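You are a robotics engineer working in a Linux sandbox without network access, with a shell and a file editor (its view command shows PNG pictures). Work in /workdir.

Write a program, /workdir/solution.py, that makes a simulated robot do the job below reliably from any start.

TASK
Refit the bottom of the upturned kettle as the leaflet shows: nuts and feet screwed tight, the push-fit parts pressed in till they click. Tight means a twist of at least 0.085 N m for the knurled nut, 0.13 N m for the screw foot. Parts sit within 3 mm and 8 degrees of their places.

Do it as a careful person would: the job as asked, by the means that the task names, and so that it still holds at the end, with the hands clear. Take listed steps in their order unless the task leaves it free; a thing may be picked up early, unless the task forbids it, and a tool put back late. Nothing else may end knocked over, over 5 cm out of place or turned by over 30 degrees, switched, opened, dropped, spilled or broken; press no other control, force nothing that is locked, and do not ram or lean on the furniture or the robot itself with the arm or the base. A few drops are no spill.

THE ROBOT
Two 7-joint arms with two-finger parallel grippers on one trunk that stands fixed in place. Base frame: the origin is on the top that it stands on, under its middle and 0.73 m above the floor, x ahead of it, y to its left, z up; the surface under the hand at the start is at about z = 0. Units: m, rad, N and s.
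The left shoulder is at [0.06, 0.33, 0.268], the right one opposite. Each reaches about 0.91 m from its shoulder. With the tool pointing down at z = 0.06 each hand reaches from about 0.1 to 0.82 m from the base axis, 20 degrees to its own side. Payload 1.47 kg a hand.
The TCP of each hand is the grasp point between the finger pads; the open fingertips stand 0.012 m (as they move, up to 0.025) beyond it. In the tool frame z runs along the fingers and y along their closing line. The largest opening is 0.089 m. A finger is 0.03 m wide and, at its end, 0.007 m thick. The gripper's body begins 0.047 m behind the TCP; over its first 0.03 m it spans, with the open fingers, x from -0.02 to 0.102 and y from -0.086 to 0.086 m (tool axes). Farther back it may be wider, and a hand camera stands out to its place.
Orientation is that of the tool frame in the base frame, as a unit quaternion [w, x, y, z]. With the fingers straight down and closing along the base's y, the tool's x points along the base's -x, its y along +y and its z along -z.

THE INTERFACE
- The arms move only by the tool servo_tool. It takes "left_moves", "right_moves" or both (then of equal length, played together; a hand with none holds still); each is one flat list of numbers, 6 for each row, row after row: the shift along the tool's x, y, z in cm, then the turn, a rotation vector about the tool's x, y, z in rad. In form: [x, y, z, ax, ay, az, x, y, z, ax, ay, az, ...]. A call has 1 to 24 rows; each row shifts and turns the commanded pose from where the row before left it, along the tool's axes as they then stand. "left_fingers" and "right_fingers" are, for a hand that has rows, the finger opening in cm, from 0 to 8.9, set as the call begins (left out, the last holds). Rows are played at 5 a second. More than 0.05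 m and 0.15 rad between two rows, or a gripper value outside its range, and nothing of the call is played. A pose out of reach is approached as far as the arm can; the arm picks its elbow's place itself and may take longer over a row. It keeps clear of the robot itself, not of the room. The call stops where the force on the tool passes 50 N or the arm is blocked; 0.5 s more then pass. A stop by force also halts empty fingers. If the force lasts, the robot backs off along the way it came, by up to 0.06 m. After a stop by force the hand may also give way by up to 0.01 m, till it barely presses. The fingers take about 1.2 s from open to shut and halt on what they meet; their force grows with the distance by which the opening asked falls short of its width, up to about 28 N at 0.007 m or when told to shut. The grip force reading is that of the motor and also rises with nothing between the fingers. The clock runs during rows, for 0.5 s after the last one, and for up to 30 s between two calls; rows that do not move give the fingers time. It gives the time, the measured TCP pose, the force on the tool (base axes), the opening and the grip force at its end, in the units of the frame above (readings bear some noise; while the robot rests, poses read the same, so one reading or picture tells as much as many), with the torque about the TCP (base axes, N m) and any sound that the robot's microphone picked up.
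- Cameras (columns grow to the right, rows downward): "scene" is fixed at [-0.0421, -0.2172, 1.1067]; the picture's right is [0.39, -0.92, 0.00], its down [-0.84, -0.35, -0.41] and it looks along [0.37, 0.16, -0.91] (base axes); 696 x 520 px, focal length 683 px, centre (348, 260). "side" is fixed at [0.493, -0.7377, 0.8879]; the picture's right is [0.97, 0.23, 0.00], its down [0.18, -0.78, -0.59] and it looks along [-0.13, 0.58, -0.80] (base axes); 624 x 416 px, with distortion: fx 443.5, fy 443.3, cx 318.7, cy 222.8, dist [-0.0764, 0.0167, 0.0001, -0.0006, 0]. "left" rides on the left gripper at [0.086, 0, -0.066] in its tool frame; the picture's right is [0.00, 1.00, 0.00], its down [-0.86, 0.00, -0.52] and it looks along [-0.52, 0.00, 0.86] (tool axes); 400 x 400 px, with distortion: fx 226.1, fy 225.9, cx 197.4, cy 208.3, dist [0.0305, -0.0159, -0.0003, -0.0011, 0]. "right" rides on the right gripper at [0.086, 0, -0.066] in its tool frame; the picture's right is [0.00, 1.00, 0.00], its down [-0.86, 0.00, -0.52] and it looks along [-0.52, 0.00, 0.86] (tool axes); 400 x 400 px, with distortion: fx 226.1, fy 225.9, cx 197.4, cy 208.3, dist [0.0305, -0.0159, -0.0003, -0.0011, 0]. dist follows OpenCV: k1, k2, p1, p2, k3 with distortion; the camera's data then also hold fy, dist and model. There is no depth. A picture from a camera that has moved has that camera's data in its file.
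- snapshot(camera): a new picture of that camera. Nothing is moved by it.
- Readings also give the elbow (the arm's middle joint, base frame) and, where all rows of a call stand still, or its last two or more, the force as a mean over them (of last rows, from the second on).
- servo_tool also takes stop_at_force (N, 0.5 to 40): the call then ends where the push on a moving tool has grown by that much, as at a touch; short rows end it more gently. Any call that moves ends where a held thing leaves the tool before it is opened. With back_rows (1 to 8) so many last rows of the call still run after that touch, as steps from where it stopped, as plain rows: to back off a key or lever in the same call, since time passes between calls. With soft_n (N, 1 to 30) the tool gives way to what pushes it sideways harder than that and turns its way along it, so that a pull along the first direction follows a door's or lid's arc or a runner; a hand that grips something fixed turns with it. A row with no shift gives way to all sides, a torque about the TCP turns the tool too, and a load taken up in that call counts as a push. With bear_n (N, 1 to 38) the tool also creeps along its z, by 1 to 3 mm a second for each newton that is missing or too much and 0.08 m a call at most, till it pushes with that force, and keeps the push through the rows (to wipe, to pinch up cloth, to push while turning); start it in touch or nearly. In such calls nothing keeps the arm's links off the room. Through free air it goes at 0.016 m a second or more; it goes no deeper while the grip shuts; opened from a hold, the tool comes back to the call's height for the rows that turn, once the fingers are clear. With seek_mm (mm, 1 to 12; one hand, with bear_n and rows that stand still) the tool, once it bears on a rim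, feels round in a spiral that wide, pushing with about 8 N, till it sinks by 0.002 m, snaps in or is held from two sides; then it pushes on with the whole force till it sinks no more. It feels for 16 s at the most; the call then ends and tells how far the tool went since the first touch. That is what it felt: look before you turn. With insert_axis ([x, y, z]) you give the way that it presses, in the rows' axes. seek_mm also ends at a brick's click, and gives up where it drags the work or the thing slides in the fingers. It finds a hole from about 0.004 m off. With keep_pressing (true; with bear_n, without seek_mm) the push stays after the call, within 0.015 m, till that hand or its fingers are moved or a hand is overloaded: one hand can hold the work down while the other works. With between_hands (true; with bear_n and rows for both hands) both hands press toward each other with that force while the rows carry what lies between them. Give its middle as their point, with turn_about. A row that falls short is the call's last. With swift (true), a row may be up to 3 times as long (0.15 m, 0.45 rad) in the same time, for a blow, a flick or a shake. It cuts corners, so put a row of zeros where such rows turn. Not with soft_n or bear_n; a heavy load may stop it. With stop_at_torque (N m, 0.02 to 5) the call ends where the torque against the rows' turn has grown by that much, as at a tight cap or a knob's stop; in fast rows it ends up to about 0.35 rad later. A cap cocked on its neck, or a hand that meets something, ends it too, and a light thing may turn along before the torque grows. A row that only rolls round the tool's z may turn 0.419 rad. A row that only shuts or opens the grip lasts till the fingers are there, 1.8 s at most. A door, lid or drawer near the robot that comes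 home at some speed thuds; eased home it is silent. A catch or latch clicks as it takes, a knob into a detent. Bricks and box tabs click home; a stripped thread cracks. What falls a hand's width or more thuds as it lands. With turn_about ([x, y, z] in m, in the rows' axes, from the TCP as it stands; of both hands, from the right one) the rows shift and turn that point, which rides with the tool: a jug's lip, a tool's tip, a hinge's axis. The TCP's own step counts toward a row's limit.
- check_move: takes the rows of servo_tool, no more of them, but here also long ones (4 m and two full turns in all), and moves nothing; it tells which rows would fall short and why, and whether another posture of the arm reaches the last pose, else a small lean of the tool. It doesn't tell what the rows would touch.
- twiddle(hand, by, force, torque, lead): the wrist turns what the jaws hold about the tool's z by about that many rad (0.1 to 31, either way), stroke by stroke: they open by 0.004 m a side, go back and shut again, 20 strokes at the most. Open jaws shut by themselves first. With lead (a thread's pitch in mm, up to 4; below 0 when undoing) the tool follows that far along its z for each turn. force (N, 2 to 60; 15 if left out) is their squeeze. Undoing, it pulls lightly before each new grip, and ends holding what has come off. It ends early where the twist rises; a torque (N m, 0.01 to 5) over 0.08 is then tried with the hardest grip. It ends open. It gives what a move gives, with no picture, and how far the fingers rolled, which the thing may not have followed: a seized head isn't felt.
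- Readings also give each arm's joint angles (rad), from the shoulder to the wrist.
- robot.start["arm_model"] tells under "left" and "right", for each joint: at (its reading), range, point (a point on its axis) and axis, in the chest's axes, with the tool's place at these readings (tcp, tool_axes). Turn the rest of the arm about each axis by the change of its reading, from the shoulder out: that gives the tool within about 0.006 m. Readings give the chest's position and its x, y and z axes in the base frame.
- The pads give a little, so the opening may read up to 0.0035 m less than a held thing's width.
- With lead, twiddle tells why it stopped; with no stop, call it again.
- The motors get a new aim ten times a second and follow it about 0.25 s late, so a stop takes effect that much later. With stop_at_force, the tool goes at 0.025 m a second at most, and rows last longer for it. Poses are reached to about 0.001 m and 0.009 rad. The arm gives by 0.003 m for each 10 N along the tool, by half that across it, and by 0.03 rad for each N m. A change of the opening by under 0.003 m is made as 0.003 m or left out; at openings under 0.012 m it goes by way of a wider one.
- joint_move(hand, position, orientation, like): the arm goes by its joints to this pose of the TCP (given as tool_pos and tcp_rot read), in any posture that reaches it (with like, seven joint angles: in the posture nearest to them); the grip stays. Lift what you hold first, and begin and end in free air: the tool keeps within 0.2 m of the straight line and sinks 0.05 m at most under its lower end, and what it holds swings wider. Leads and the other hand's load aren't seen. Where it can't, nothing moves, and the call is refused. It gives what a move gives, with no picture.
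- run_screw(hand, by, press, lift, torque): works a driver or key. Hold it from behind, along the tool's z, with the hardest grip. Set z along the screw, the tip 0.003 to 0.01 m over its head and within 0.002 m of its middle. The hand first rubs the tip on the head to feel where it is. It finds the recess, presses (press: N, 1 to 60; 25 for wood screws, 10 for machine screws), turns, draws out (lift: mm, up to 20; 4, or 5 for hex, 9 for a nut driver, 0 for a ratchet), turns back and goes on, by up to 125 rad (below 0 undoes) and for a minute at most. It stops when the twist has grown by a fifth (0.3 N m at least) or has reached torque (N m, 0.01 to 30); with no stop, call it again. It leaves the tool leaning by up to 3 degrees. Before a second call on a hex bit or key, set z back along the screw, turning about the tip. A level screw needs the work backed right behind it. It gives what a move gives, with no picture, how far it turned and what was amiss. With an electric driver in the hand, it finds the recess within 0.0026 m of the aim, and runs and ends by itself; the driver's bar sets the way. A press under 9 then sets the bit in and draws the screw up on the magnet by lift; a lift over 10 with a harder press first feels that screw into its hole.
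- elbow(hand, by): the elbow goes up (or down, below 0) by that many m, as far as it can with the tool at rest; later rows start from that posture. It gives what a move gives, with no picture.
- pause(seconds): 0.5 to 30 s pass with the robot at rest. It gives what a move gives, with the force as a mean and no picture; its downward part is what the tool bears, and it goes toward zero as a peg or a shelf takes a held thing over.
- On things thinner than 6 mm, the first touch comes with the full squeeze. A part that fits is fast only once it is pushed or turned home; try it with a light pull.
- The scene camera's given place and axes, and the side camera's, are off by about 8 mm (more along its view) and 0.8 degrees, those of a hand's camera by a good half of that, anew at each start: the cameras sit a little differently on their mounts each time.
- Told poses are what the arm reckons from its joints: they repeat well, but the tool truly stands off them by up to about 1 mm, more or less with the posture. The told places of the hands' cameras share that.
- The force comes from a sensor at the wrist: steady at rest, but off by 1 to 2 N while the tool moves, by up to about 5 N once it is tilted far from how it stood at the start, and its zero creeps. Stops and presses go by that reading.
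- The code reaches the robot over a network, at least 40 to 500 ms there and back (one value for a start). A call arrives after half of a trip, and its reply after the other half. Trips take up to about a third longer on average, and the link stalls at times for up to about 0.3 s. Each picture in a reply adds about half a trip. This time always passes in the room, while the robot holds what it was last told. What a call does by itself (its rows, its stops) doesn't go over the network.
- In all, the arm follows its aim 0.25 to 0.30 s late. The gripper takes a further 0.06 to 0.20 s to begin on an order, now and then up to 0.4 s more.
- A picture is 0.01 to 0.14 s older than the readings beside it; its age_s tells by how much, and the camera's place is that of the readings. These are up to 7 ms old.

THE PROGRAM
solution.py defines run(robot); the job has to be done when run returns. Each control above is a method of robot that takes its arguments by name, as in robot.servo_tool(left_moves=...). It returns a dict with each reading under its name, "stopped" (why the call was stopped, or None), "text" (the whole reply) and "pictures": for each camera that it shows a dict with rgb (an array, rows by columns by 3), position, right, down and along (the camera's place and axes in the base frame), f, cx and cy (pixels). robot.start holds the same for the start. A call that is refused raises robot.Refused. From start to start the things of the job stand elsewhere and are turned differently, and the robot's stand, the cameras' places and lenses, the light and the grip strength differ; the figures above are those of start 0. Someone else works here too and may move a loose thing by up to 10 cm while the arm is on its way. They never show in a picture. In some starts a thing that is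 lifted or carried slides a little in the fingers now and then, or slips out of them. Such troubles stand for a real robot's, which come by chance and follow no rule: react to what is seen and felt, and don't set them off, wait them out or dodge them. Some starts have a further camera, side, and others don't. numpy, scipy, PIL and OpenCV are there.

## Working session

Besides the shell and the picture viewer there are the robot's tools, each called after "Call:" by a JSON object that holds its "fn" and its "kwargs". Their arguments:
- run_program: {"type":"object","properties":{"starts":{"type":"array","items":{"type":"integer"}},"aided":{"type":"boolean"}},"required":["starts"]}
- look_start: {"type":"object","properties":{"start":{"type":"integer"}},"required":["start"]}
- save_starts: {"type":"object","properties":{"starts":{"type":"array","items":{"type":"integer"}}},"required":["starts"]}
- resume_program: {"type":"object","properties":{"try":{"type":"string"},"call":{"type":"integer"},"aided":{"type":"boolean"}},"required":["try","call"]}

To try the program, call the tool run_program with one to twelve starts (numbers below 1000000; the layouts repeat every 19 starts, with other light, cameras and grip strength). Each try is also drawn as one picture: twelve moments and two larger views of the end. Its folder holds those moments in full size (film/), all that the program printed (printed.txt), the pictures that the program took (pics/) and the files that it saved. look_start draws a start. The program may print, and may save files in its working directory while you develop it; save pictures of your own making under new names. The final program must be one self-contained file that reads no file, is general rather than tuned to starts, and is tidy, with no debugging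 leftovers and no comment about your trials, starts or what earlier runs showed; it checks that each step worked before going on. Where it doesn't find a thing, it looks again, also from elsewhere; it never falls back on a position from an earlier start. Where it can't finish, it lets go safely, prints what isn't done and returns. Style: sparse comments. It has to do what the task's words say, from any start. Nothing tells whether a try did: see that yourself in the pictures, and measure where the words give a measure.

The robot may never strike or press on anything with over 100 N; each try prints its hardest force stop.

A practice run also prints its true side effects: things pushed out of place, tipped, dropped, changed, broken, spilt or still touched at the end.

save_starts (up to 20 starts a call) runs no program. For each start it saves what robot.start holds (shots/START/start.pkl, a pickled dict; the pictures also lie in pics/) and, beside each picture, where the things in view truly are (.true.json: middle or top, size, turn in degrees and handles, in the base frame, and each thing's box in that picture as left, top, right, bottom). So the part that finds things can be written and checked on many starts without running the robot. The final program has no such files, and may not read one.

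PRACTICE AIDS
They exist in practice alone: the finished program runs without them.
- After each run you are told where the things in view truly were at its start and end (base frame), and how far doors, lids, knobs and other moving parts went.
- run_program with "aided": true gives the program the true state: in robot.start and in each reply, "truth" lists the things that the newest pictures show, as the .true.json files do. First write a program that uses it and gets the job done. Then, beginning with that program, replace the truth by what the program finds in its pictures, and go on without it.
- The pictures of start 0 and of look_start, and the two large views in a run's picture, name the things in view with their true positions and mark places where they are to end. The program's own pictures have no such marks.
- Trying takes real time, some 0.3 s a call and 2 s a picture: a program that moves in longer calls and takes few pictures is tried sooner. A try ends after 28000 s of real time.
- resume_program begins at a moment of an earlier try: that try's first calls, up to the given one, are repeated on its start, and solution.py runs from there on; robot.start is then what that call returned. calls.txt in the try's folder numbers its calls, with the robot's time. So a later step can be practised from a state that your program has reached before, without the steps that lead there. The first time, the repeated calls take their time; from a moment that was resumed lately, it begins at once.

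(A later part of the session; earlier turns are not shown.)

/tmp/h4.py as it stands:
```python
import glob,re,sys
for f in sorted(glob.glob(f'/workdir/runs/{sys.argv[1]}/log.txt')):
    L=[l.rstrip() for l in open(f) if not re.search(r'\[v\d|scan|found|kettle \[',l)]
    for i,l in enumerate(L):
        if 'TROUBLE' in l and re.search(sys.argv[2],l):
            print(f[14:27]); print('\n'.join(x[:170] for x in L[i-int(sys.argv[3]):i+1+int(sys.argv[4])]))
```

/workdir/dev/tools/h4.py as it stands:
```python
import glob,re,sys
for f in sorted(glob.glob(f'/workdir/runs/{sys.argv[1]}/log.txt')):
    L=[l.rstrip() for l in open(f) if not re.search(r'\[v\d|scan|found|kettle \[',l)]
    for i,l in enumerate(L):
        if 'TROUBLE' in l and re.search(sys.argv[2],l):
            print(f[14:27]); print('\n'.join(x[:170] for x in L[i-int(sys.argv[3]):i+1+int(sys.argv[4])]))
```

Call:
{"fn": "run_program", "kwargs": {"starts": [145,150,152,154,159,160,161,162,163,164,165,166], "aided": true}}

```text
start 145: the program ran to its end; ended at 1960 s after 1387 calls; force stops 0; side effects: none; picture: runs/066_start145/film.png
truly, at the start (base frame, m): thermal cut-out middle [0.315, -0.139, 0.007], turned -117.0 degrees; kettle control middle [0.508, 0.16, 0.015], turned 108.0 degrees; ceramic spacer middle [0.334, -0.197, 0.007], turned -112.0 degrees; ceramic spacer middle [0.655, -0.045, 0.007], turned -161.0 degrees; steam pipe middle [0.527, 0.226, 0.013], turned 148.0 degrees; coupler seal middle [0.506, -0.307, 0.006], turned -95.0 degrees; bottom cover middle [0.631, -0.155, 0.022], turned -92.0 degrees; knurled nut middle [0.474, 0.041, 0.006], turned -73.0 degrees; knurled nut middle [0.211, -0.055, 0.006], turned -60.0 degrees; red link middle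 [0.172, -0.184, 0.006], turned -133.0 degrees; blue link middle [0.273, 0.054, 0.006], turned -58.0 degrees; pilot light middle [0.384, 0.053, 0.006], turned -69.0 degrees; switch arm middle [0.435, 0.275, 0.005], turned -57.0 degrees; switch paddle middle [0.296, -0.233, 0.006], turned 171.0 degrees; screw foot middle [0.252, -0.316, 0.007], turned 10.0 degrees; screw foot middle [0.285, -0.03, 0.007], turned -112.0 degrees
truly, at the end (base frame, m): thermal cut-out middle [0.455, -0.068, 0.161], turned -131.0 degrees; kettle control middle [0.455, -0.069, 0.182], turned 90.0 degrees; ceramic spacer middle [0.42, -0.069, 0.161], turned -34.0 degrees; ceramic spacer middle [0.49, -0.068, 0.161], turned 156.0 degrees; steam pipe middle [0.435, -0.099, 0.167], turned 104.0 degrees; coupler seal middle [0.455, -0.068, 0.177], turned 16.0 degrees; bottom cover middle [0.455, -0.068, 0.177], turned -89.0 degrees; knurled nut middle [0.49, -0.068, 0.177], turned -83.0 degrees; red link middle [0.44, -0.039, 0.166], turned 91.0 degrees; blue link middle [0.47, -0.038, 0.166], turned 91.0 degrees; pilot light middle [0.476, -0.099, 0.166], turned -119.0 degrees; switch arm middle [0.456, -0.132, 0.167], turned -89.0 degrees; switch paddle middle [0.456, -0.158, 0.179], turned -89.0 degrees; screw foot middle [0.508, -0.098, 0.197], turned 34.0 degrees; screw foot middle [0.402, -0.099, 0.197], turned -117.0 degrees; screw foot middle [0.454, -0.007, 0.197], turned 175.0 degrees
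Setback: stopped (right hand): the held thing left the tool; the commanded pose is now the measured one
Setback: the coupler seal slipped out
Tightened to (N m): knurled nut 0.15, knurled nut 0.21, screw foot 0.22, screw foot 0.23, screw foot 0.25
All parts are fitted.
sim 1960 real 2215 cpu 155 seeks 1
 1218.8  879 HEARD thud

start 150: the program ran to its end; ended at 1953 s after 1316 calls; force stops 0; side effects: none; picture: runs/066_start150/film.png
truly, at the start (base frame, m): thermal cut-out middle [0.334, 0.282, 0.007], turned 59.0 degrees; kettle control middle [0.48, 0.2, 0.015], turned -73.0 degrees; ceramic spacer middle [0.279, -0.011, 0.007], turned 40.0 degrees; ceramic spacer middle [0.37, 0.074, 0.007], turned -6.0 degrees; steam pipe middle [0.406, 0.111, 0.013], turned -140.0 degrees; coupler seal middle [0.186, 0.031, 0.006], turned -148.0 degrees; bottom cover middle [0.564, -0.362, 0.022], turned -110.0 degrees; knurled nut middle [0.234, 0.14, 0.006], turned -69.0 degrees; knurled nut middle [0.47, 0.04, 0.006], turned 95.0 degrees; red link middle [0.238, -0.055, 0.006], turned -29.0 degrees; blue link middle [0.33, 0.08, 0.011], turned -164.0 degrees; pilot light middle [0.524, -0.032, 0.006], turned 10.0 degrees; switch arm middle [0.241, 0.067, 0.005], turned -83.0 degrees; switch paddle middle [0.172, -0.33, 0.006], turned 84.0 degrees; screw foot middle [0.28, -0.323, 0.007], turned 15.0 degrees; screw foot middle [0.333, -0.378, 0.007], turned 116.0 degrees
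truly, at the end (base frame, m): thermal cut-out middle [0.406, -0.119, 0.161], turned 14.0 degrees; kettle control middle [0.406, -0.119, 0.182], turned -91.0 degrees; ceramic spacer middle [0.371, -0.119, 0.161], turned 53.0 degrees; ceramic spacer middle [0.441, -0.12, 0.161], turned -48.0 degrees; steam pipe middle [0.384, -0.149, 0.167], turned -174.0 degrees; coupler seal middle [0.407, -0.118, 0.177], turned 77.0 degrees; bottom cover middle [0.406, -0.119, 0.177], turned -91.0 degrees; knurled nut middle [0.371, -0.118, 0.177], turned -123.0 degrees; red link middle [0.391, -0.089, 0.166], turned -90.0 degrees; blue link middle [0.421, -0.089, 0.166], turned 90.0 degrees; pilot light middle [0.427, -0.149, 0.166], turned 80.0 degrees; switch arm middle [0.405, -0.183, 0.167], turned -90.0 degrees; switch paddle middle [0.405, -0.209, 0.179], turned -1.0 degrees; screw foot middle [0.458, -0.15, 0.197], turned 67.0 degrees; screw foot middle [0.407, -0.058, 0.197], turned 156.0 degrees; screw foot middle [0.353, -0.149, 0.197], turned 80.0 degrees
Tightened to (N m): knurled nut 0.18, knurled nut 0.19, screw foot 0.25, screw foot 0.33, screw foot 0.34
All parts are fitted.
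sim 1952 real 2226 cpu 163 seeks 0

start 152: the program ran to its end; ended at 1871 s after 1314 calls; force stops 0; side effects: none; picture: runs/066_start152/film.png
truly, at the start (base frame, m): thermal cut-out middle [0.341, 0.034, 0.007], turned 96.0 degrees; kettle control middle [0.505, 0.136, 0.015], turned -36.0 degrees; ceramic spacer middle [0.23, 0.23, 0.007], turned 144.0 degrees; ceramic spacer middle [0.296, -0.007, 0.007], turned 106.0 degrees; steam pipe middle [0.4, 0.036, 0.013], turned -5.0 degrees; coupler seal middle [0.18, -0.408, 0.006], turned -16.0 degrees; bottom cover middle [0.434, -0.388, 0.022], turned 106.0 degrees; knurled nut middle [0.601, -0.087, 0.006], turned -82.0 degrees; knurled nut middle [0.229, 0.173, 0.006], turned 2.0 degrees; red link middle [0.459, 0.261, 0.006], turned 6.0 degrees; blue link middle [0.329, 0.298, 0.006], turned 57.0 degrees; pilot light middle [0.111, -0.103, 0.006], turned 177.0 degrees; switch arm middle [0.394, 0.155, 0.005], turned -126.0 degrees; switch paddle middle [0.14, 0.134, 0.006], turned 155.0 degrees; screw foot middle [0.442, 0.061, 0.007], turned 136.0 degrees; screw foot middle [0.546, -0.153, 0.007], turned -35.0 degrees
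truly, at the end (base frame, m): thermal cut-out middle [0.407, -0.12, 0.161], turned 95.0 degrees; kettle control middle [0.407, -0.119, 0.182], turned -91.0 degrees; ceramic spacer middle [0.372, -0.119, 0.161], turned 22.0 degrees; ceramic spacer middle [0.441, -0.121, 0.161], turned 154.0 degrees; steam pipe middle [0.385, -0.15, 0.167], turned -21.0 degrees; coupler seal middle [0.407, -0.119, 0.177], turned 94.0 degrees; bottom cover middle [0.407, -0.12, 0.177], turned -91.0 degrees; knurled nut middle [0.372, -0.119, 0.177], turned 1.0 degrees; knurled nut middle [0.441, -0.121, 0.177], turned -15.0 degrees; red link middle [0.392, -0.09, 0.166], turned 89.0 degrees; blue link middle [0.422, -0.09, 0.166], turned -91.0 degrees; pilot light middle [0.427, -0.151, 0.166], turned -66.0 degrees; switch arm middle [0.405, -0.184, 0.167], turned -91.0 degrees; switch paddle middle [0.405, -0.21, 0.179], turned -89.0 degrees; screw foot middle [0.408, -0.059, 0.197], turned 117.0 degrees; screw foot middle [0.353, -0.149, 0.197], turned -59.0 degrees
Tightened to (N m): knurled nut 0.20, knurled nut 0.15, screw foot 0.24, screw foot 0.22, screw foot 0.28
All parts are fitted.
sim 1871 real 2246 cpu 171 seeks 1

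start 154: the program ran to its end; ended at 2086 s after 1264 calls; force stops 0; side effects: none; picture: runs/066_start154/film.png
truly, at the start (base frame, m): thermal cut-out middle [0.217, 0.266, 0.007], turned 150.0 degrees; kettle control middle [0.479, 0.293, 0.015], turned 39.0 degrees; ceramic spacer middle [0.405, 0.133, 0.007], turned 15.0 degrees; ceramic spacer middle [0.271, 0.006, 0.007], turned 71.0 degrees; steam pipe middle [0.471, 0.116, 0.013], turned 29.0 degrees; coupler seal middle [0.253, -0.189, 0.006], turned -175.0 degrees; bottom cover middle [0.393, -0.265, 0.022], turned -86.0 degrees; knurled nut middle [0.522, 0.128, 0.006], turned 44.0 degrees; knurled nut middle [0.38, 0.236, 0.006], turned 44.0 degrees; red link middle [0.355, 0.386, 0.006], turned 26.0 degrees; blue link middle [0.275, 0.068, 0.006], turned 147.0 degrees; pilot light middle [0.071, 0.033, 0.006], turned 21.0 degrees; switch arm middle [0.243, -0.054, 0.005], turned -145.0 degrees; switch paddle middle [0.175, 0.015, 0.006], turned -14.0 degrees; screw foot middle [0.608, 0.022, 0.007], turned 53.0 degrees; screw foot middle [0.539, -0.046, 0.007], turned -172.0 degrees
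truly, at the end (base frame, m): thermal cut-out middle [0.406, -0.022, 0.161], turned 100.0 degrees; kettle control middle [0.406, -0.022, 0.182], turned -91.0 degrees; ceramic spacer middle [0.371, -0.021, 0.161], turned 55.0 degrees; ceramic spacer middle [0.441, -0.022, 0.161], turned -79.0 degrees; steam pipe middle [0.384, -0.052, 0.167], turned 13.0 degrees; coupler seal middle [0.406, -0.022, 0.177], turned 122.0 degrees; bottom cover middle [0.407, -0.022, 0.177], turned -91.0 degrees; knurled nut middle [0.441, -0.022, 0.177], turned 56.0 degrees; knurled nut middle [0.371, -0.021, 0.177], turned -22.0 degrees; red link middle [0.391, 0.009, 0.166], turned 88.0 degrees; blue link middle [0.421, 0.009, 0.166], turned 89.0 degrees; pilot light middle [0.427, -0.053, 0.166], turned -40.0 degrees; switch arm middle [0.405, -0.085, 0.167], turned -91.0 degrees; switch paddle middle [0.405, -0.111, 0.179], turned -1.0 degrees; screw foot middle [0.458, -0.052, 0.197], turned 50.0 degrees; screw foot middle [0.353, -0.051, 0.197], turned -57.0 degrees
Tightened to (N m): knurled nut 0.15, knurled nut 0.16, screw foot 0.26, screw foot 0.21, screw foot 0.26
All parts are fitted.
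sim 2086 real 2354 cpu 156 seeks 2

start 159: the program ran to its end; ended at 1975 s after 1358 calls; force stops 0; side effects: none; picture: runs/066_start159/film.png
truly, at the start (base frame, m): thermal cut-out middle [0.218, -0.105, 0.007], turned -83.0 degrees; kettle control middle [0.442, 0.149, 0.015], turned -2.0 degrees; ceramic spacer middle [0.264, -0.045, 0.007], turned -54.0 degrees; ceramic spacer middle [0.528, -0.053, 0.007], turned 164.0 degrees; steam pipe middle [0.446, 0.005, 0.013], turned -120.0 degrees; coupler seal middle [0.551, -0.232, 0.006], turned -76.0 degrees; bottom cover middle [0.473, -0.342, 0.022], turned 91.0 degrees; knurled nut middle [0.195, 0.218, 0.006], turned 67.0 degrees; knurled nut middle [0.096, -0.033, 0.006], turned 19.0 degrees; red link middle [0.368, -0.002, 0.006], turned 165.0 degrees; blue link middle [0.285, -0.274, 0.006], turned -175.0 degrees; pilot light middle [0.328, 0.155, 0.01], turned 17.0 degrees; switch arm middle [0.145, -0.187, 0.005], turned 100.0 degrees; switch paddle middle [0.541, -0.001, 0.006], turned 107.0 degrees; screw foot middle [0.232, -0.295, 0.007], turned -68.0 degrees; screw foot middle [0.226, -0.002, 0.007], turned 40.0 degrees
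truly, at the end (base frame, m): thermal cut-out middle [0.406, -0.12, 0.161], turned -69.0 degrees; kettle control middle [0.406, -0.12, 0.182], turned -90.0 degrees; coupler seal middle [0.406, -0.119, 0.177], turned -140.0 degrees; bottom cover middle [0.406, -0.12, 0.177], turned -91.0 degrees; red link middle [0.392, -0.09, 0.166], turned -91.0 degrees; blue link middle [0.422, -0.09, 0.166], turned -89.0 degrees; pilot light middle [0.428, -0.151, 0.166], turned -10.0 degrees; switch arm middle [0.406, -0.184, 0.167], turned -91.0 degrees; switch paddle middle [0.405, -0.21, 0.179], turned 180.0 degrees; screw foot middle [0.407, -0.059, 0.197], turned -43.0 degrees; screw foot middle [0.353, -0.15, 0.197], turned 31.0 degrees; screw foot middle [0.459, -0.151, 0.197], turned 132.0 degrees; vent cap middle [0.378, -0.153, 0.193], turned -178.0 degrees
Tightened to (N m): knurled nut 0.15, knurled nut 0.23, screw foot 0.24, screw foot 0.26, screw foot 0.26
All parts are fitted.
sim 1975 real 2290 cpu 235 seeks 0

start 160: the program ran to its end; ended at 2467 s after 1542 calls; force stops 0; side effects: none; picture: runs/066_start160/film.png
truly, at the start (base frame, m): thermal cut-out middle [0.518, -0.183, 0.007], turned 144.0 degrees; kettle control middle [0.319, 0.27, 0.015], turned 55.0 degrees; ceramic spacer middle [0.373, -0.191, 0.007], turned 94.0 degrees; ceramic spacer middle [0.444, 0.04, 0.007], turned 47.0 degrees; steam pipe middle [0.407, 0.391, 0.013], turned -137.0 degrees; coupler seal middle [0.056, 0.06, 0.006], turned 138.0 degrees; bottom cover middle [0.293, -0.339, 0.022], turned -34.0 degrees; knurled nut middle [0.46, -0.07, 0.006], turned -93.0 degrees; knurled nut middle [0.506, 0.038, 0.006], turned -86.0 degrees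; red link middle [0.496, -0.123, 0.006], turned 31.0 degrees; blue link middle [0.147, -0.046, 0.006], turned -71.0 degrees; pilot light middle [0.618, 0.126, 0.006], turned -45.0 degrees; switch arm middle [0.296, 0.167, 0.005], turned 81.0 degrees; switch paddle middle [0.505, 0.228, 0.006], turned 117.0 degrees; screw foot middle [0.17, -0.081, 0.007], turned -163.0 degrees; screw foot middle [0.047, -0.146, 0.007], turned -54.0 degrees
truly, at the end (base frame, m): thermal cut-out middle [0.344, -0.017, 0.161], turned -171.0 degrees; kettle control middle [0.344, -0.016, 0.182], turned 45.0 degrees; coupler seal middle [0.344, -0.016, 0.177], turned -35.0 degrees; bottom cover middle [0.344, -0.016, 0.177], turned -136.0 degrees; knurled nut middle [0.319, 0.008, 0.177], turned -129.0 degrees; red link middle [0.355, 0.015, 0.166], turned -135.0 degrees; blue link middle [0.376, -0.006, 0.166], turned -135.0 degrees; pilot light middle [0.337, -0.053, 0.166], turned -134.0 degrees; switch arm middle [0.298, -0.062, 0.167], turned -137.0 degrees; switch paddle middle [0.28, -0.08, 0.179], turned 43.0 degrees; screw foot middle [0.387, 0.026, 0.197], turned -145.0 degrees; screw foot middle [0.285, -0.001, 0.197], turned 56.0 degrees; screw foot middle [0.36, -0.076, 0.197], turned -120.0 degrees; vent cap middle [0.301, -0.019, 0.193], turned 111.0 degrees
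Setback: stopped (left hand): the held thing left the tool; the commanded pose is now the measured one
Setback: the red link slipped out
Setback: the bottom cover slipped out
Setback: the screw foot does not go onto its seat
Tightened to (N m): knurled nut 0.15, knurled nut 0.15, screw foot 0.32, screw foot 0.28, screw foot 0.33
All parts are fitted.
sim 2467 real 2779 cpu 265 seeks 2
  475.6  300 HEARD thud

start 161: the program ran to its end; ended at 2404 s after 1271 calls; force stops 0; side effects: none; picture: runs/066_start161/film.png
truly, at the start (base frame, m): thermal cut-out middle [0.424, 0.182, 0.007], turned -10.0 degrees; kettle control middle [0.595, 0.004, 0.015], turned -96.0 degrees; ceramic spacer middle [0.47, 0.37, 0.007], turned 179.0 degrees; ceramic spacer middle [0.231, -0.066, 0.007], turned -81.0 degrees; steam pipe middle [0.281, 0.018, 0.013], turned 121.0 degrees; coupler seal middle [0.366, -0.195, 0.006], turned 9.0 degrees; bottom cover middle [0.491, -0.341, 0.022], turned 77.0 degrees; knurled nut middle [0.351, 0.38, 0.006], turned -56.0 degrees; knurled nut middle [0.494, 0.294, 0.006], turned -111.0 degrees; red link middle [0.423, 0.319, 0.006], turned 124.0 degrees; blue link middle [0.302, 0.344, 0.006], turned -34.0 degrees; pilot light middle [0.108, 0.2, 0.006], turned -90.0 degrees; switch arm middle [0.234, 0.125, 0.005], turned -87.0 degrees; switch paddle middle [0.172, -0.103, 0.006], turned -52.0 degrees; screw foot middle [0.551, -0.072, 0.007], turned 65.0 degrees; screw foot middle [0.151, -0.235, 0.007], turned 26.0 degrees
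truly, at the end (base frame, m): kettle control middle [0.406, -0.018, 0.182], turned -91.0 degrees; ceramic spacer middle [0.371, -0.018, 0.161], turned 124.0 degrees; ceramic spacer middle [0.441, -0.018, 0.161], turned -96.0 degrees; steam pipe middle [0.384, -0.049, 0.167], turned -135.0 degrees; coupler seal middle [0.406, -0.018, 0.177], turned -16.0 degrees; bottom cover middle [0.406, -0.017, 0.177], turned -90.0 degrees; knurled nut middle [0.37, -0.018, 0.177], turned -130.0 degrees; knurled nut middle [0.44, -0.018, 0.177], turned -159.0 degrees; red link middle [0.39, 0.012, 0.166], turned 90.0 degrees; blue link middle [0.42, 0.012, 0.166], turned -90.0 degrees; pilot light middle [0.426, -0.05, 0.166], turned -108.0 degrees; switch arm middle [0.405, -0.082, 0.167], turned -90.0 degrees; switch paddle middle [0.406, -0.108, 0.179], turned 90.0 degrees; screw foot middle [0.458, -0.049, 0.197], turned 55.0 degrees; screw foot middle [0.353, -0.049, 0.197], turned 33.0 degrees; screw foot middle [0.405, 0.043, 0.197], turned 34.0 degrees
Tightened to (N m): knurled nut 0.20, knurled nut 0.16, screw foot 0.23, screw foot 0.33, screw foot 0.26
All parts are fitted.
sim 2404 real 2661 cpu 177 seeks 2

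start 162: the program ran to its end; ended at 2150 s after 1297 calls; force stops 0; side effects: none; picture: runs/066_start162/film.png
truly, at the start (base frame, m): thermal cut-out middle [0.407, 0.191, 0.007], turned 53.0 degrees; kettle control middle [0.459, 0.259, 0.015], turned 9.0 degrees; ceramic spacer middle [0.435, 0.353, 0.007], turned -60.0 degrees; ceramic spacer middle [0.383, 0.296, 0.007], turned 120.0 degrees; steam pipe middle [0.27, 0.197, 0.013], turned -86.0 degrees; coupler seal middle [0.612, -0.025, 0.006], turned -147.0 degrees; bottom cover middle [0.413, -0.368, 0.022], turned -109.0 degrees; knurled nut middle [0.545, 0.319, 0.006], turned 152.0 degrees; knurled nut middle [0.517, 0.257, 0.006], turned 81.0 degrees; red link middle [0.502, 0.152, 0.006], turned 67.0 degrees; blue link middle [0.4, 0.401, 0.006], turned 2.0 degrees; pilot light middle [0.451, 0.141, 0.006], turned 140.0 degrees; switch arm middle [0.216, -0.027, 0.005], turned -12.0 degrees; switch paddle middle [0.171, 0.085, 0.006], turned 45.0 degrees; screw foot middle [0.415, -0.183, 0.007], turned 147.0 degrees; screw foot middle [0.64, 0.026, 0.007], turned -134.0 degrees
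truly, at the end (base frame, m): thermal cut-out middle [0.454, 0.03, 0.161], turned 38.0 degrees; kettle control middle [0.454, 0.03, 0.182], turned -89.0 degrees; ceramic spacer middle [0.419, 0.029, 0.161], turned -99.0 degrees; ceramic spacer middle [0.488, 0.03, 0.161], turned 73.0 degrees; steam pipe middle [0.433, -0.002, 0.167], turned -85.0 degrees; coupler seal middle [0.454, 0.031, 0.177], turned 174.0 degrees; bottom cover middle [0.454, 0.03, 0.177], turned -89.0 degrees; blue link middle [0.468, 0.06, 0.166], turned -89.0 degrees; switch arm middle [0.455, -0.034, 0.167], turned -89.0 degrees; switch paddle middle [0.455, -0.06, 0.179], turned 180.0 degrees; screw foot middle [0.401, -0.001, 0.197], turned 170.0 degrees; screw foot middle [0.453, 0.091, 0.197], turned -59.0 degrees; screw foot middle [0.507, 0.0, 0.197], turned 179.0 degrees; vent cap middle [0.427, -0.003, 0.193], turned -92.0 degrees
Tightened to (N m): knurled nut 0.16, knurled nut 0.18, screw foot 0.22, screw foot 0.22, screw foot 0.24
All parts are fitted.
sim 2150 real 2387 cpu 143 seeks 1

start 163: the program ran to its end; ended at 2304 s after 1291 calls; force stops 0; side effects: none; picture: runs/066_start163/film.png
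truly, at the start (base frame, m): thermal cut-out middle [0.492, 0.116, 0.007], turned -2.0 degrees; kettle control middle [0.539, 0.137, 0.015], turned -179.0 degrees; ceramic spacer middle [0.483, 0.315, 0.007], turned -151.0 degrees; ceramic spacer middle [0.27, -0.055, 0.007], turned 13.0 degrees; steam pipe middle [0.498, 0.055, 0.013], turned 0.0 degrees; coupler seal middle [0.304, -0.19, 0.006], turned 63.0 degrees; bottom cover middle [0.629, -0.313, 0.022], turned -117.0 degrees; knurled nut middle [0.326, 0.155, 0.006], turned 31.0 degrees; knurled nut middle [0.503, 0.257, 0.006], turned -43.0 degrees; red link middle [0.597, -0.049, 0.006], turned -156.0 degrees; blue link middle [0.312, 0.032, 0.006], turned -128.0 degrees; pilot light middle [0.393, 0.378, 0.006], turned 129.0 degrees; switch arm middle [0.415, -0.242, 0.005], turned 15.0 degrees; switch paddle middle [0.237, 0.029, 0.006], turned 86.0 degrees; screw foot middle [0.26, -0.101, 0.007], turned 85.0 degrees; screw foot middle [0.329, -0.367, 0.007], turned 62.0 degrees
truly, at the end (base frame, m): kettle control middle [0.455, -0.068, 0.182], turned 90.0 degrees; ceramic spacer middle [0.42, -0.069, 0.161], turned 108.0 degrees; ceramic spacer middle [0.49, -0.069, 0.161], turned -3.0 degrees; coupler seal middle [0.455, -0.068, 0.177], turned -20.0 degrees; bottom cover middle [0.455, -0.068, 0.177], turned -90.0 degrees; knurled nut middle [0.49, -0.069, 0.177], turned 32.0 degrees; knurled nut middle [0.42, -0.069, 0.177], turned -121.0 degrees; red link middle [0.44, -0.039, 0.166], turned -90.0 degrees; blue link middle [0.47, -0.039, 0.166], turned -90.0 degrees; pilot light middle [0.476, -0.1, 0.166], turned -36.0 degrees; switch arm middle [0.455, -0.133, 0.167], turned -90.0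 degrees; switch paddle middle [0.455, -0.159, 0.179], turned 180.0 degrees; screw foot middle [0.455, -0.008, 0.197], turned 8.0 degrees; screw foot middle [0.402, -0.099, 0.197], turned 134.0 degrees; screw foot middle [0.507, -0.099, 0.197], turned -119.0 degrees; vent cap middle [0.427, -0.101, 0.193], turned -11.0 degrees
Tightened to (N m): knurled nut 0.20, knurled nut 0.15, screw foot 0.24, screw foot 0.23, screw foot 0.23
All parts are fitted.
sim 2303 real 2619 cpu 148 seeks 4

start 164: the program ran to its end; ended at 1980 s after 1301 calls; force stops 0; side effects: none; picture: runs/066_start164/film.png
truly, at the start (base frame, m): thermal cut-out middle [0.315, -0.139, 0.007], turned -117.0 degrees; kettle control middle [0.508, 0.161, 0.015], turned 108.0 degrees; ceramic spacer middle [0.334, -0.197, 0.007], turned -112.0 degrees; ceramic spacer middle [0.655, -0.045, 0.007], turned -161.0 degrees; steam pipe middle [0.527, 0.226, 0.013], turned 148.0 degrees; coupler seal middle [0.506, -0.307, 0.006], turned -95.0 degrees; bottom cover middle [0.632, -0.155, 0.022], turned -92.0 degrees; knurled nut middle [0.474, 0.041, 0.006], turned -73.0 degrees; knurled nut middle [0.211, -0.055, 0.006], turned -60.0 degrees; red link middle [0.172, -0.184, 0.006], turned -133.0 degrees; blue link middle [0.273, 0.054, 0.006], turned -58.0 degrees; pilot light middle [0.384, 0.053, 0.006], turned -69.0 degrees; switch arm middle [0.435, 0.275, 0.005], turned -57.0 degrees; switch paddle middle [0.296, -0.233, 0.006], turned 171.0 degrees; screw foot middle [0.252, -0.316, 0.007], turned 10.0 degrees; screw foot middle [0.285, -0.03, 0.007], turned -112.0 degrees
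truly, at the end (base frame, m): thermal cut-out middle [0.456, -0.069, 0.161], turned -118.0 degrees; kettle control middle [0.456, -0.069, 0.182], turned 89.0 degrees; ceramic spacer middle [0.491, -0.069, 0.161], turned -131.0 degrees; steam pipe middle [0.435, -0.099, 0.167], turned 117.0 degrees; coupler seal middle [0.456, -0.068, 0.177], turned 13.0 degrees; bottom cover middle [0.455, -0.068, 0.177], turned -91.0 degrees; knurled nut middle [0.491, -0.069, 0.177], turned -57.0 degrees; red link middle [0.441, -0.038, 0.166], turned -90.0 degrees; blue link middle [0.471, -0.039, 0.166], turned -91.0 degrees; switch arm middle [0.455, -0.133, 0.167], turned -91.0 degrees; switch paddle middle [0.455, -0.159, 0.179], turned 90.0 degrees; screw foot middle [0.403, -0.099, 0.197], turned -11.0 degrees; screw foot middle [0.456, -0.008, 0.197], turned -164.0 degrees; screw foot middle [0.508, -0.1, 0.197], turned 7.0 degrees; vent cap middle [0.427, -0.1, 0.193], turned 25.0 degrees
Tightened to (N m): knurled nut 0.17, knurled nut 0.17, screw foot 0.26, screw foot 0.26, screw foot 0.29
All parts are fitted.
sim 1980 real 2251 cpu 133 seeks 1

start 165: the program ran to its end; ended at 2523 s after 1462 calls; force stops 0; side effects: none; picture: runs/066_start165/film.png
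truly, at the start (base frame, m): thermal cut-out middle [0.43, 0.288, 0.007], turned -137.0 degrees; kettle control middle [0.533, 0.172, 0.015], turned 103.0 degrees; ceramic spacer middle [0.671, -0.12, 0.007], turned -24.0 degrees; ceramic spacer middle [0.167, 0.035, 0.007], turned -172.0 degrees; steam pipe middle [0.16, 0.094, 0.013], turned -103.0 degrees; coupler seal middle [0.307, -0.163, 0.006], turned 180.0 degrees; bottom cover middle [0.539, -0.401, 0.022], turned 53.0 degrees; knurled nut middle [0.547, 0.038, 0.006], turned 89.0 degrees; knurled nut middle [0.493, 0.098, 0.006], turned 47.0 degrees; red link middle [0.442, 0.173, 0.006], turned -68.0 degrees; blue link middle [0.253, 0.221, 0.006], turned 128.0 degrees; pilot light middle [0.646, -0.057, 0.006], turned 71.0 degrees; switch arm middle [0.359, -0.233, 0.005], turned -24.0 degrees; switch paddle middle [0.462, 0.051, 0.006], turned 1.0 degrees; screw foot middle [0.125, -0.174, 0.007], turned 177.0 degrees; screw foot middle [0.185, -0.294, 0.007], turned 85.0 degrees
truly, at the end (base frame, m): kettle control middle [0.456, -0.07, 0.182], turned 89.0 degrees; coupler seal middle [0.457, -0.07, 0.177], turned 101.0 degrees; bottom cover middle [0.457, -0.069, 0.177], turned -90.0 degrees; blue link middle [0.472, -0.04, 0.166], turned 90.0 degrees; pilot light middle [0.479, -0.101, 0.167], turned -41.0 degrees; switch arm middle [0.456, -0.134, 0.167], turned -89.0 degrees; switch paddle middle [0.457, -0.16, 0.179], turned -180.0 degrees; screw foot middle [0.457, -0.009, 0.197], turned 103.0 degrees; screw foot middle [0.509, -0.101, 0.197], turned 31.0 degrees; screw foot middle [0.403, -0.1, 0.197], turned -16.0 degrees; vent cap middle [0.429, -0.103, 0.193], turned -22.0 degrees
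Setback: stopped (right hand): the held thing left the tool; the commanded pose is now the measured one
Setback: the switch paddle slipped out
Tightened to (N m): knurled nut 0.18, knurled nut 0.20, screw foot 0.27, screw foot 0.27, screw foot 0.31
All parts are fitted.
sim 2523 real 2757 cpu 259 seeks 2

start 166: the program ran to its end; ended at 2270 s after 1380 calls; force stops 0; side effects: none; picture: runs/066_start166/film.png
truly, at the start (base frame, m): thermal cut-out middle [0.542, 0.242, 0.007], turned 29.0 degrees; kettle control middle [0.415, 0.12, 0.015], turned 57.0 degrees; ceramic spacer middle [0.548, -0.078, 0.007], turned -73.0 degrees; ceramic spacer middle [0.6, -0.188, 0.007], turned -110.0 degrees; steam pipe middle [0.345, 0.166, 0.013], turned -102.0 degrees; coupler seal middle [0.214, -0.042, 0.006], turned -25.0 degrees; bottom cover middle [0.283, -0.444, 0.022], turned 151.0 degrees; knurled nut middle [0.451, 0.272, 0.006], turned -164.0 degrees; knurled nut middle [0.343, 0.315, 0.006], turned 43.0 degrees; red link middle [0.514, 0.121, 0.006], turned -45.0 degrees; blue link middle [0.228, 0.367, 0.006], turned 13.0 degrees; pilot light middle [0.401, 0.056, 0.006], turned -38.0 degrees; switch arm middle [0.392, -0.277, 0.005], turned -32.0 degrees; switch paddle middle [0.191, 0.034, 0.006], turned 159.0 degrees; screw foot middle [0.262, -0.102, 0.007], turned -175.0 degrees; screw foot middle [0.529, -0.032, 0.007], turned 27.0 degrees
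truly, at the end (base frame, m): kettle control middle [0.404, -0.07, 0.182], turned -90.0 degrees; steam pipe middle [0.384, -0.1, 0.167], turned -131.0 degrees; coupler seal middle [0.404, -0.07, 0.177], turned 39.0 degrees; bottom cover middle [0.404, -0.07, 0.177], turned -89.0 degrees; knurled nut middle [0.37, -0.07, 0.177], turned 31.0 degrees; red link middle [0.389, -0.04, 0.166], turned 91.0 degrees; blue link middle [0.419, -0.039, 0.166], turned 90.0 degrees; pilot light middle [0.426, -0.101, 0.166], turned -70.0 degrees; switch arm middle [0.405, -0.134, 0.167], turned -89.0 degrees; switch paddle middle [0.405, -0.16, 0.179], turned -90.0 degrees; screw foot middle [0.458, -0.1, 0.197], turned -132.0 degrees; screw foot middle [0.404, -0.009, 0.197], turned 5.0 degrees; screw foot middle [0.352, -0.101, 0.197], turned -13.0 degrees; vent cap middle [0.376, -0.103, 0.193], turned 86.0 degrees
Setback: stopped (left hand): the held thing left the tool; the commanded pose is now the measured one
Setback: the red link slipped out
Setback: the kettle control does not go onto its seat
Tightened to (N m): knurled nut 0.15, knurled nut 0.15, screw foot 0.25, screw foot 0.23, screw foot 0.23
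All parts are fitted.
sim 2270 real 2541 cpu 198 seeks 3
```

```bash
cd /workdir
cat dev/x_keep.py; grep -h " slid " runs/066_*/printed.txt | awk '{print $4}' | sort -n | uniq -c; tail -25 runs/066_start160/printed.txt
```

```text
import pickle, time, zlib
T0 = time.time(); DEVB = [None]; LOG = []
def note(*a):
    b = DEVB[0]
    line = '%7.1f %4d ' % (b.reply['time_s'], getattr(b, 'calls', 0)) if b else ''
    line += ' '.join(str(x) for x in a).replace('np.float64', '').replace('np.float32', '')
    LOG.append(line); open('log.txt', 'a').write(line + '\n')
def watch(b): DEVB[0] = b; pickle.dump(b.robot.start['arm_model'], open('model.pkl', 'wb'))
def called(b, control, a):
    b.calls = getattr(b, 'calls', 0) + 1
    r = b.reply; h = a.get('hand') or ('left' if 'left_moves' in a else 'right' if 'right_moves' in a else getattr(b, 'lasthand', 'left')); b.lasthand = h
    arm = b.arms[h == 'right']
    open('calls_dev.txt', 'a').write('%7.1f %4d %s %s p %s w %.1f g %.1f F %s M %s %s | %s | %s\n' % (r['time_s'], b.calls, control[:5], h[0], (arm.pose[:3, 3] * 1000).round(1), r[h + '_gripper_width'] * 1000, r[h + '_gripper_force'], arm.force, arm.torque,
        {k: (len(v) // 6 if k.endswith('moves') else round(v, 2)) for k, v in a.items() if k not in ('hand', 'position', 'orientation', 'like')}, r['stopped'], r.get('heard')))
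    if r.get('heard') and 'snap' not in str(r['heard']): note('HEARD', r['heard'])
    if r['stopped'] and ('stop_at_force' not in a and 'stop_at_torque' not in a or 'its limit' in r['stopped']): note('STOPPED', r['stopped'], arm.q.round(3).tolist(), np.round(a.get('like', 0), 3).tolist())
def keep(b, arm, reply, tag=''):
    b.n = getattr(b, 'n', 0) + 1; b.calls = getattr(b, 'calls', 0) + 1
    d = dict(reply['pictures'][arm.name]); d['state'] = {k: v for k, v in b.reply.items() if k not in ('pictures', 'text', 'truth')}
    d['truth'] = reply.get('truth'); d['hand'] = arm.name; d['lens'] = arm.lens
    d['scene'] = dict(kettle=b.kettle, leaflet=b.leaflet, walls=b.walls, room=b.room, lens={a.name: a.lens for a in b.arms}, fitted=len(b.fitted), parking=[a.parking for a in b.arms],
                      loose=[(t.kind.name, t.pose, t.trust) for t in b.loose], bare=b.bare, held=arm.held and (arm.held.kind.name, arm.held.pose, arm.held.width))
    pickle.dump(d, open('v%03d.pkl' % b.n, 'wb'))
    note('[v%03d %s real %.0f cpu %.0f]' % (b.n, arm.name, time.time() - T0, time.process_time()))
def report(b):
    print('sim %.0f real %.0f cpu %.0f' % (b.reply['time_s'], time.time() - T0, time.process_time()), 'seeks', sum('SEEK' in l for l in LOG))
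    for l in [l for l in LOG if 'HEARD' in l or 'passed its limit' in l][:4]: print(l[:90])
Setback: stopped (left hand): the held thing left the tool; the commanded pose is now the measured one
Setback: the red link slipped out
Setback: the bottom cover slipped out
Setback: the screw foot does not go onto its seat
Tightened to (N m): knurled nut 0.15, knurled nut 0.15, screw foot 0.32, screw foot 0.28, screw foot 0.33
All parts are fitted.
sim 2467 real 2779 cpu 265 seeks 2
  475.6  300 HEARD thud
```

View /workdir/runs/066_start160/film.png

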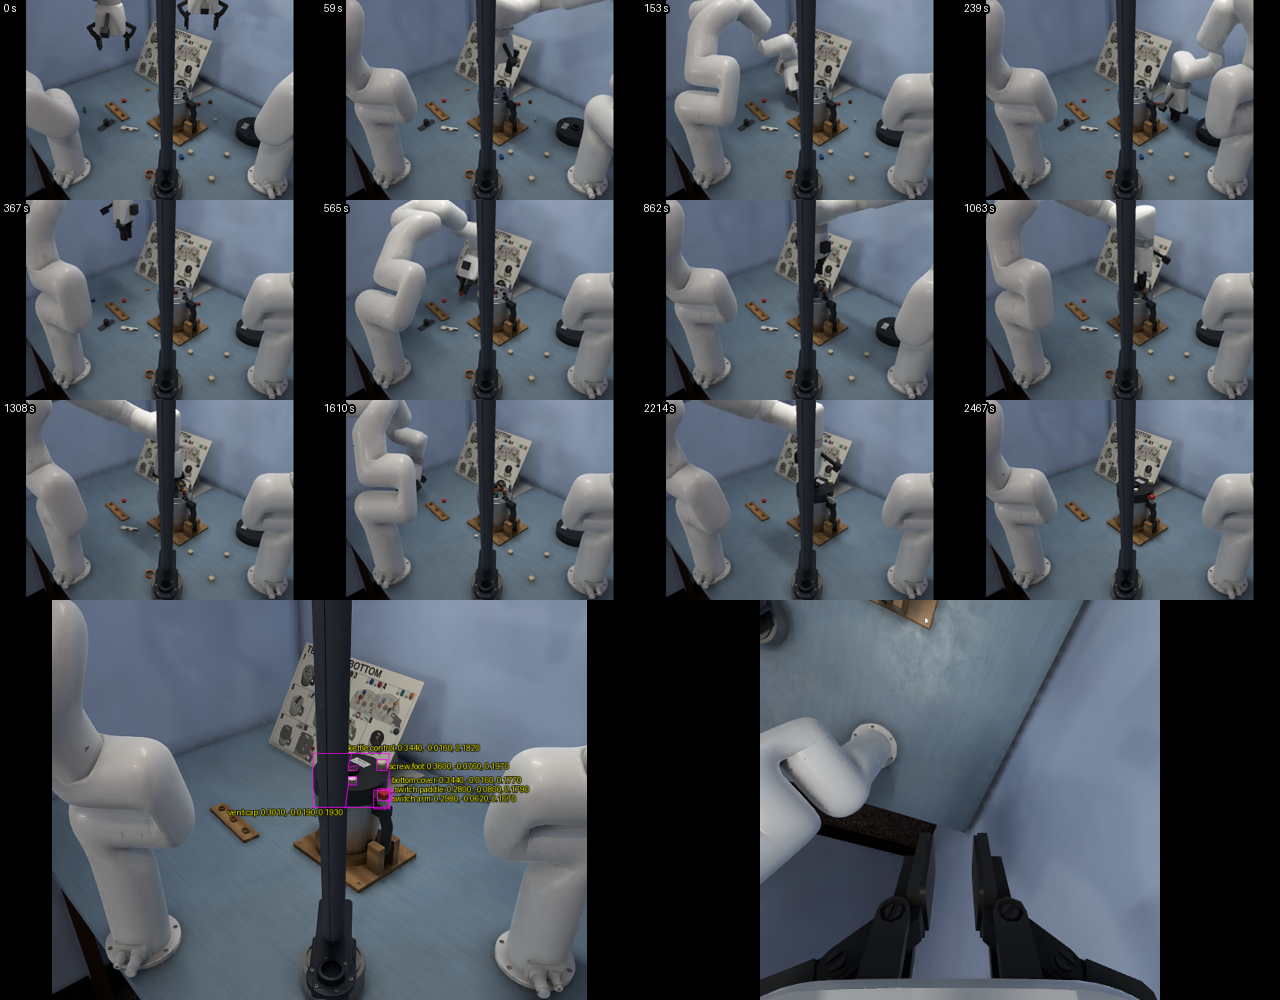

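```bash
cd /workdir && grep -h " slid " runs/066_*/log.txt | awk '{print $4}' | sort -n | uniq -c; grep " slid " runs/066_*/log.txt | awk '$5>1.4' ; cat dev/tools/s1.py | head -50
```

```text
      6 -1.5
      6 -1.25
      4 -1.0
     13 -0.75
     24 -0.5
     31 -0.25
     32 0.0
     43 0.25
     32 0.5
     13 0.75
      3 1.0
      2 1.25
      1 1.5
      3 1.75
      1 2.25
      1 2.5
      1 2.75
      1 7.75
      1 8.0
runs/066_start145/log.txt:  268.5  187 slid 2.25 [-1.2  -0.34]
runs/066_start152/log.txt:  555.0  404 slid 2.5 [-2.   0.5]
runs/066_start154/log.txt: 1263.8  789 slid 2.75 [-0.05  0.41]
runs/066_start160/log.txt: 1963.6 1268 slid 8.0 [-0.5   0.75]
runs/066_start161/log.txt: 1780.2  994 slid 1.75 [-0.75  0.5 ]
runs/066_start162/log.txt: 2105.9 1264 slid 7.75 [0.35 0.22]
runs/066_start164/log.txt: 1007.8  683 slid 1.75 [-0.25  0.  ]
runs/066_start165/log.txt:  441.0  241 slid 1.5 [-0.5 -0.5]
runs/066_start166/log.txt:  741.0  466 slid 1.75 [-0.25  0.25]
import glob,pickle,sys,numpy as np
sys.path.insert(0,'/workdir'); import solution as S
from scipy.spatial.transform import Rotation
KN={k.name:k for k in S.KINDS+[S.COVER]}
rows=[]
for r in sorted(sum([glob.glob('/workdir/runs/'+g) for g in ('040_*','041_*','055_*','058_*','061_*')],[])):
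    for f in sorted(glob.glob(r+'/v*.pkl')):
        p=pickle.load(open(f,'rb')); h=p['scene']['held']
        if not h or not p['truth']: continue
        st=p['state']; a=p['hand']; w,x,y,z=st[a+'_tcp_rot']; T=S.at(*st[a+'_tool_pos']); T[:3,:3]=Rotation.from_quat([x,y,z,w]).as_matrix()
        mid=S.carry(T@h[1],KN[h[0]].middle)
        c=[t for t in p['truth'] if t['name']==h[0] and 'centre' in t]
        if not c: continue
        t=min(c,key=lambda t:S.size(t['centre']-mid)); d=(t['centre']-mid)@T[:3,:3]*1000
        if S.size(d)>30: continue
        over=S.size((mid-p['scene']['kettle'][:3,3])[:2])<0.11 and mid[2]>0.15
        rows.append((r[14:],int(f[-7:-4]),h[0],over,d,t['tilt'],t['yaw'],np.array(t['centre'])))
pickle.dump(rows,open('/tmp/held.pkl','wb'))
print(len(rows))
import collections
by=collections.defaultdict(list)
for r in rows:
    if r[3]: by[r[2]].append(r)
for k,v in by.items():
    D=np.array([r[4] for r in v]); m=np.median(D,0); print(k,len(v),m.round(1),np.percentile(np.abs(D-m),90,axis=0).round(1))
    seen=None
    for r in v:
        if np.abs(r[4]-m).max()>1.9 or r[5]>4:
            if seen!=(r[0],r[1]-1): print('    ',r[0],r[1],(r[4]-m).round(1),r[5])
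            seen=(r[0],r[1])
```

```bash
cd /workdir && python3 dev/tools/h4.py '066_*' 'does not go onto' 12 3 | cut -c1-200
```

```text
066_start160/
 1921.6 1235 pick width 17.6 of 18.6 off [ 0.47 -0.14  0.71]
 1930.9 1242 put [ 200.  -180.     7.3] drop 0.1 lean 20 1.53
 1939.7 1248 plan screw foot left cost 2.19 1.42 lean 0 final [ 200.  -180.     7.3] [0. 0. 1.]
 1943.7 1252 decide 1 False [(1.17, 'screw foot', [0.0, 0.0, 1.0]), (1.05, 'screw foot', [0.0, 0.0, 1.0]), (0.75, 'screw foot', [0.0, 0.0, -1.0]), (0.74, 'screw foot', [0
 1943.7 1252 plan screw foot left cost 2.12 1.42 lean 0 final [ 199.2 -180.2    7.3] [0. 0. 1.]
 1953.5 1258 pick width 17.6 of 18.6 off [-0.28  0.45 -0.14]
 1963.6 1268 slid 8.0 [-0.5   0.75]
 1967.7 1270 over [-0.07 -0.06 11.9 ]
 1969.6 1271 down [ 0.23  0.44 -2.6 ] limit 6.4
 1971.5 1272 draw 4 [-0.2 -0.7  0. ]
 1973.5 1273 draw 9 [ 0.  -0.8 -0.2]
 1975.4 1274 draw 14 [ 0.1 -0.5 -0.3]
 1975.4 1274 TROUBLE the screw foot does not go onto its seat
 1981.9 1279 put [460.  380.    7.3] drop 0.0 lean 0 1.34
 1992.1 1286 STEP screw foot
 1998.3 1290 decide 1 False [(1.11, 'screw foot', [0.0, 0.0, 1.0]), (0.95, 'ceramic spacer', [0.0, 1.0, 0.0]), (0.95, 'ceramic spacer', [0.0, 1.0, 0.0]), (0.87, 'screw fo
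066_start166/
  730.0  456 pick width 22.1 of 21.8 off [ 0.    0.16 -0.07]
  741.0  466 slid 1.75 [-0.25  0.25]
  744.9  468 over [ 0.3  -0.32 13.35]
  746.4  469 down [ 0.5  -0.52 10.75] limit 4.8
  756.0  474 STOPPED stopped in row 3 (left hand): it sank and bears again, or is held from two sides; the commanded pose is now the measured one [0.855, 0.201, 0.023, 1.
  756.0  474 SEEK [-3.3  -3.12  5.25] : it sank and bears again, or is held from
  773.4  475 SEEK [-3.6  -3.52  4.95]
  792.8  478 SEEK [-6.2  -0.22  5.95]
  796.8  481 draw 4 [ 0.3 -1.4 -0.1]
  798.8  482 draw 9 [ 0.3 -1.4  0. ]
  800.9  483 draw 14 [0.1 0.3 0.1]
  802.8  484 draw 19 [0.  0.4 0. ]
  802.8  484 TROUBLE the kettle control does not go onto its seat
  811.6  489 put [480.  180.   14.6] drop 0.0 lean 0 0.55
  821.4  496 STEP kettle control
  825.5  500 decide 1 False [(1.19, 'kettle control', [0.0, 0.0, 1.0]), (0.76, 'kettle control', [0.0, 0.0, -1.0])]
```

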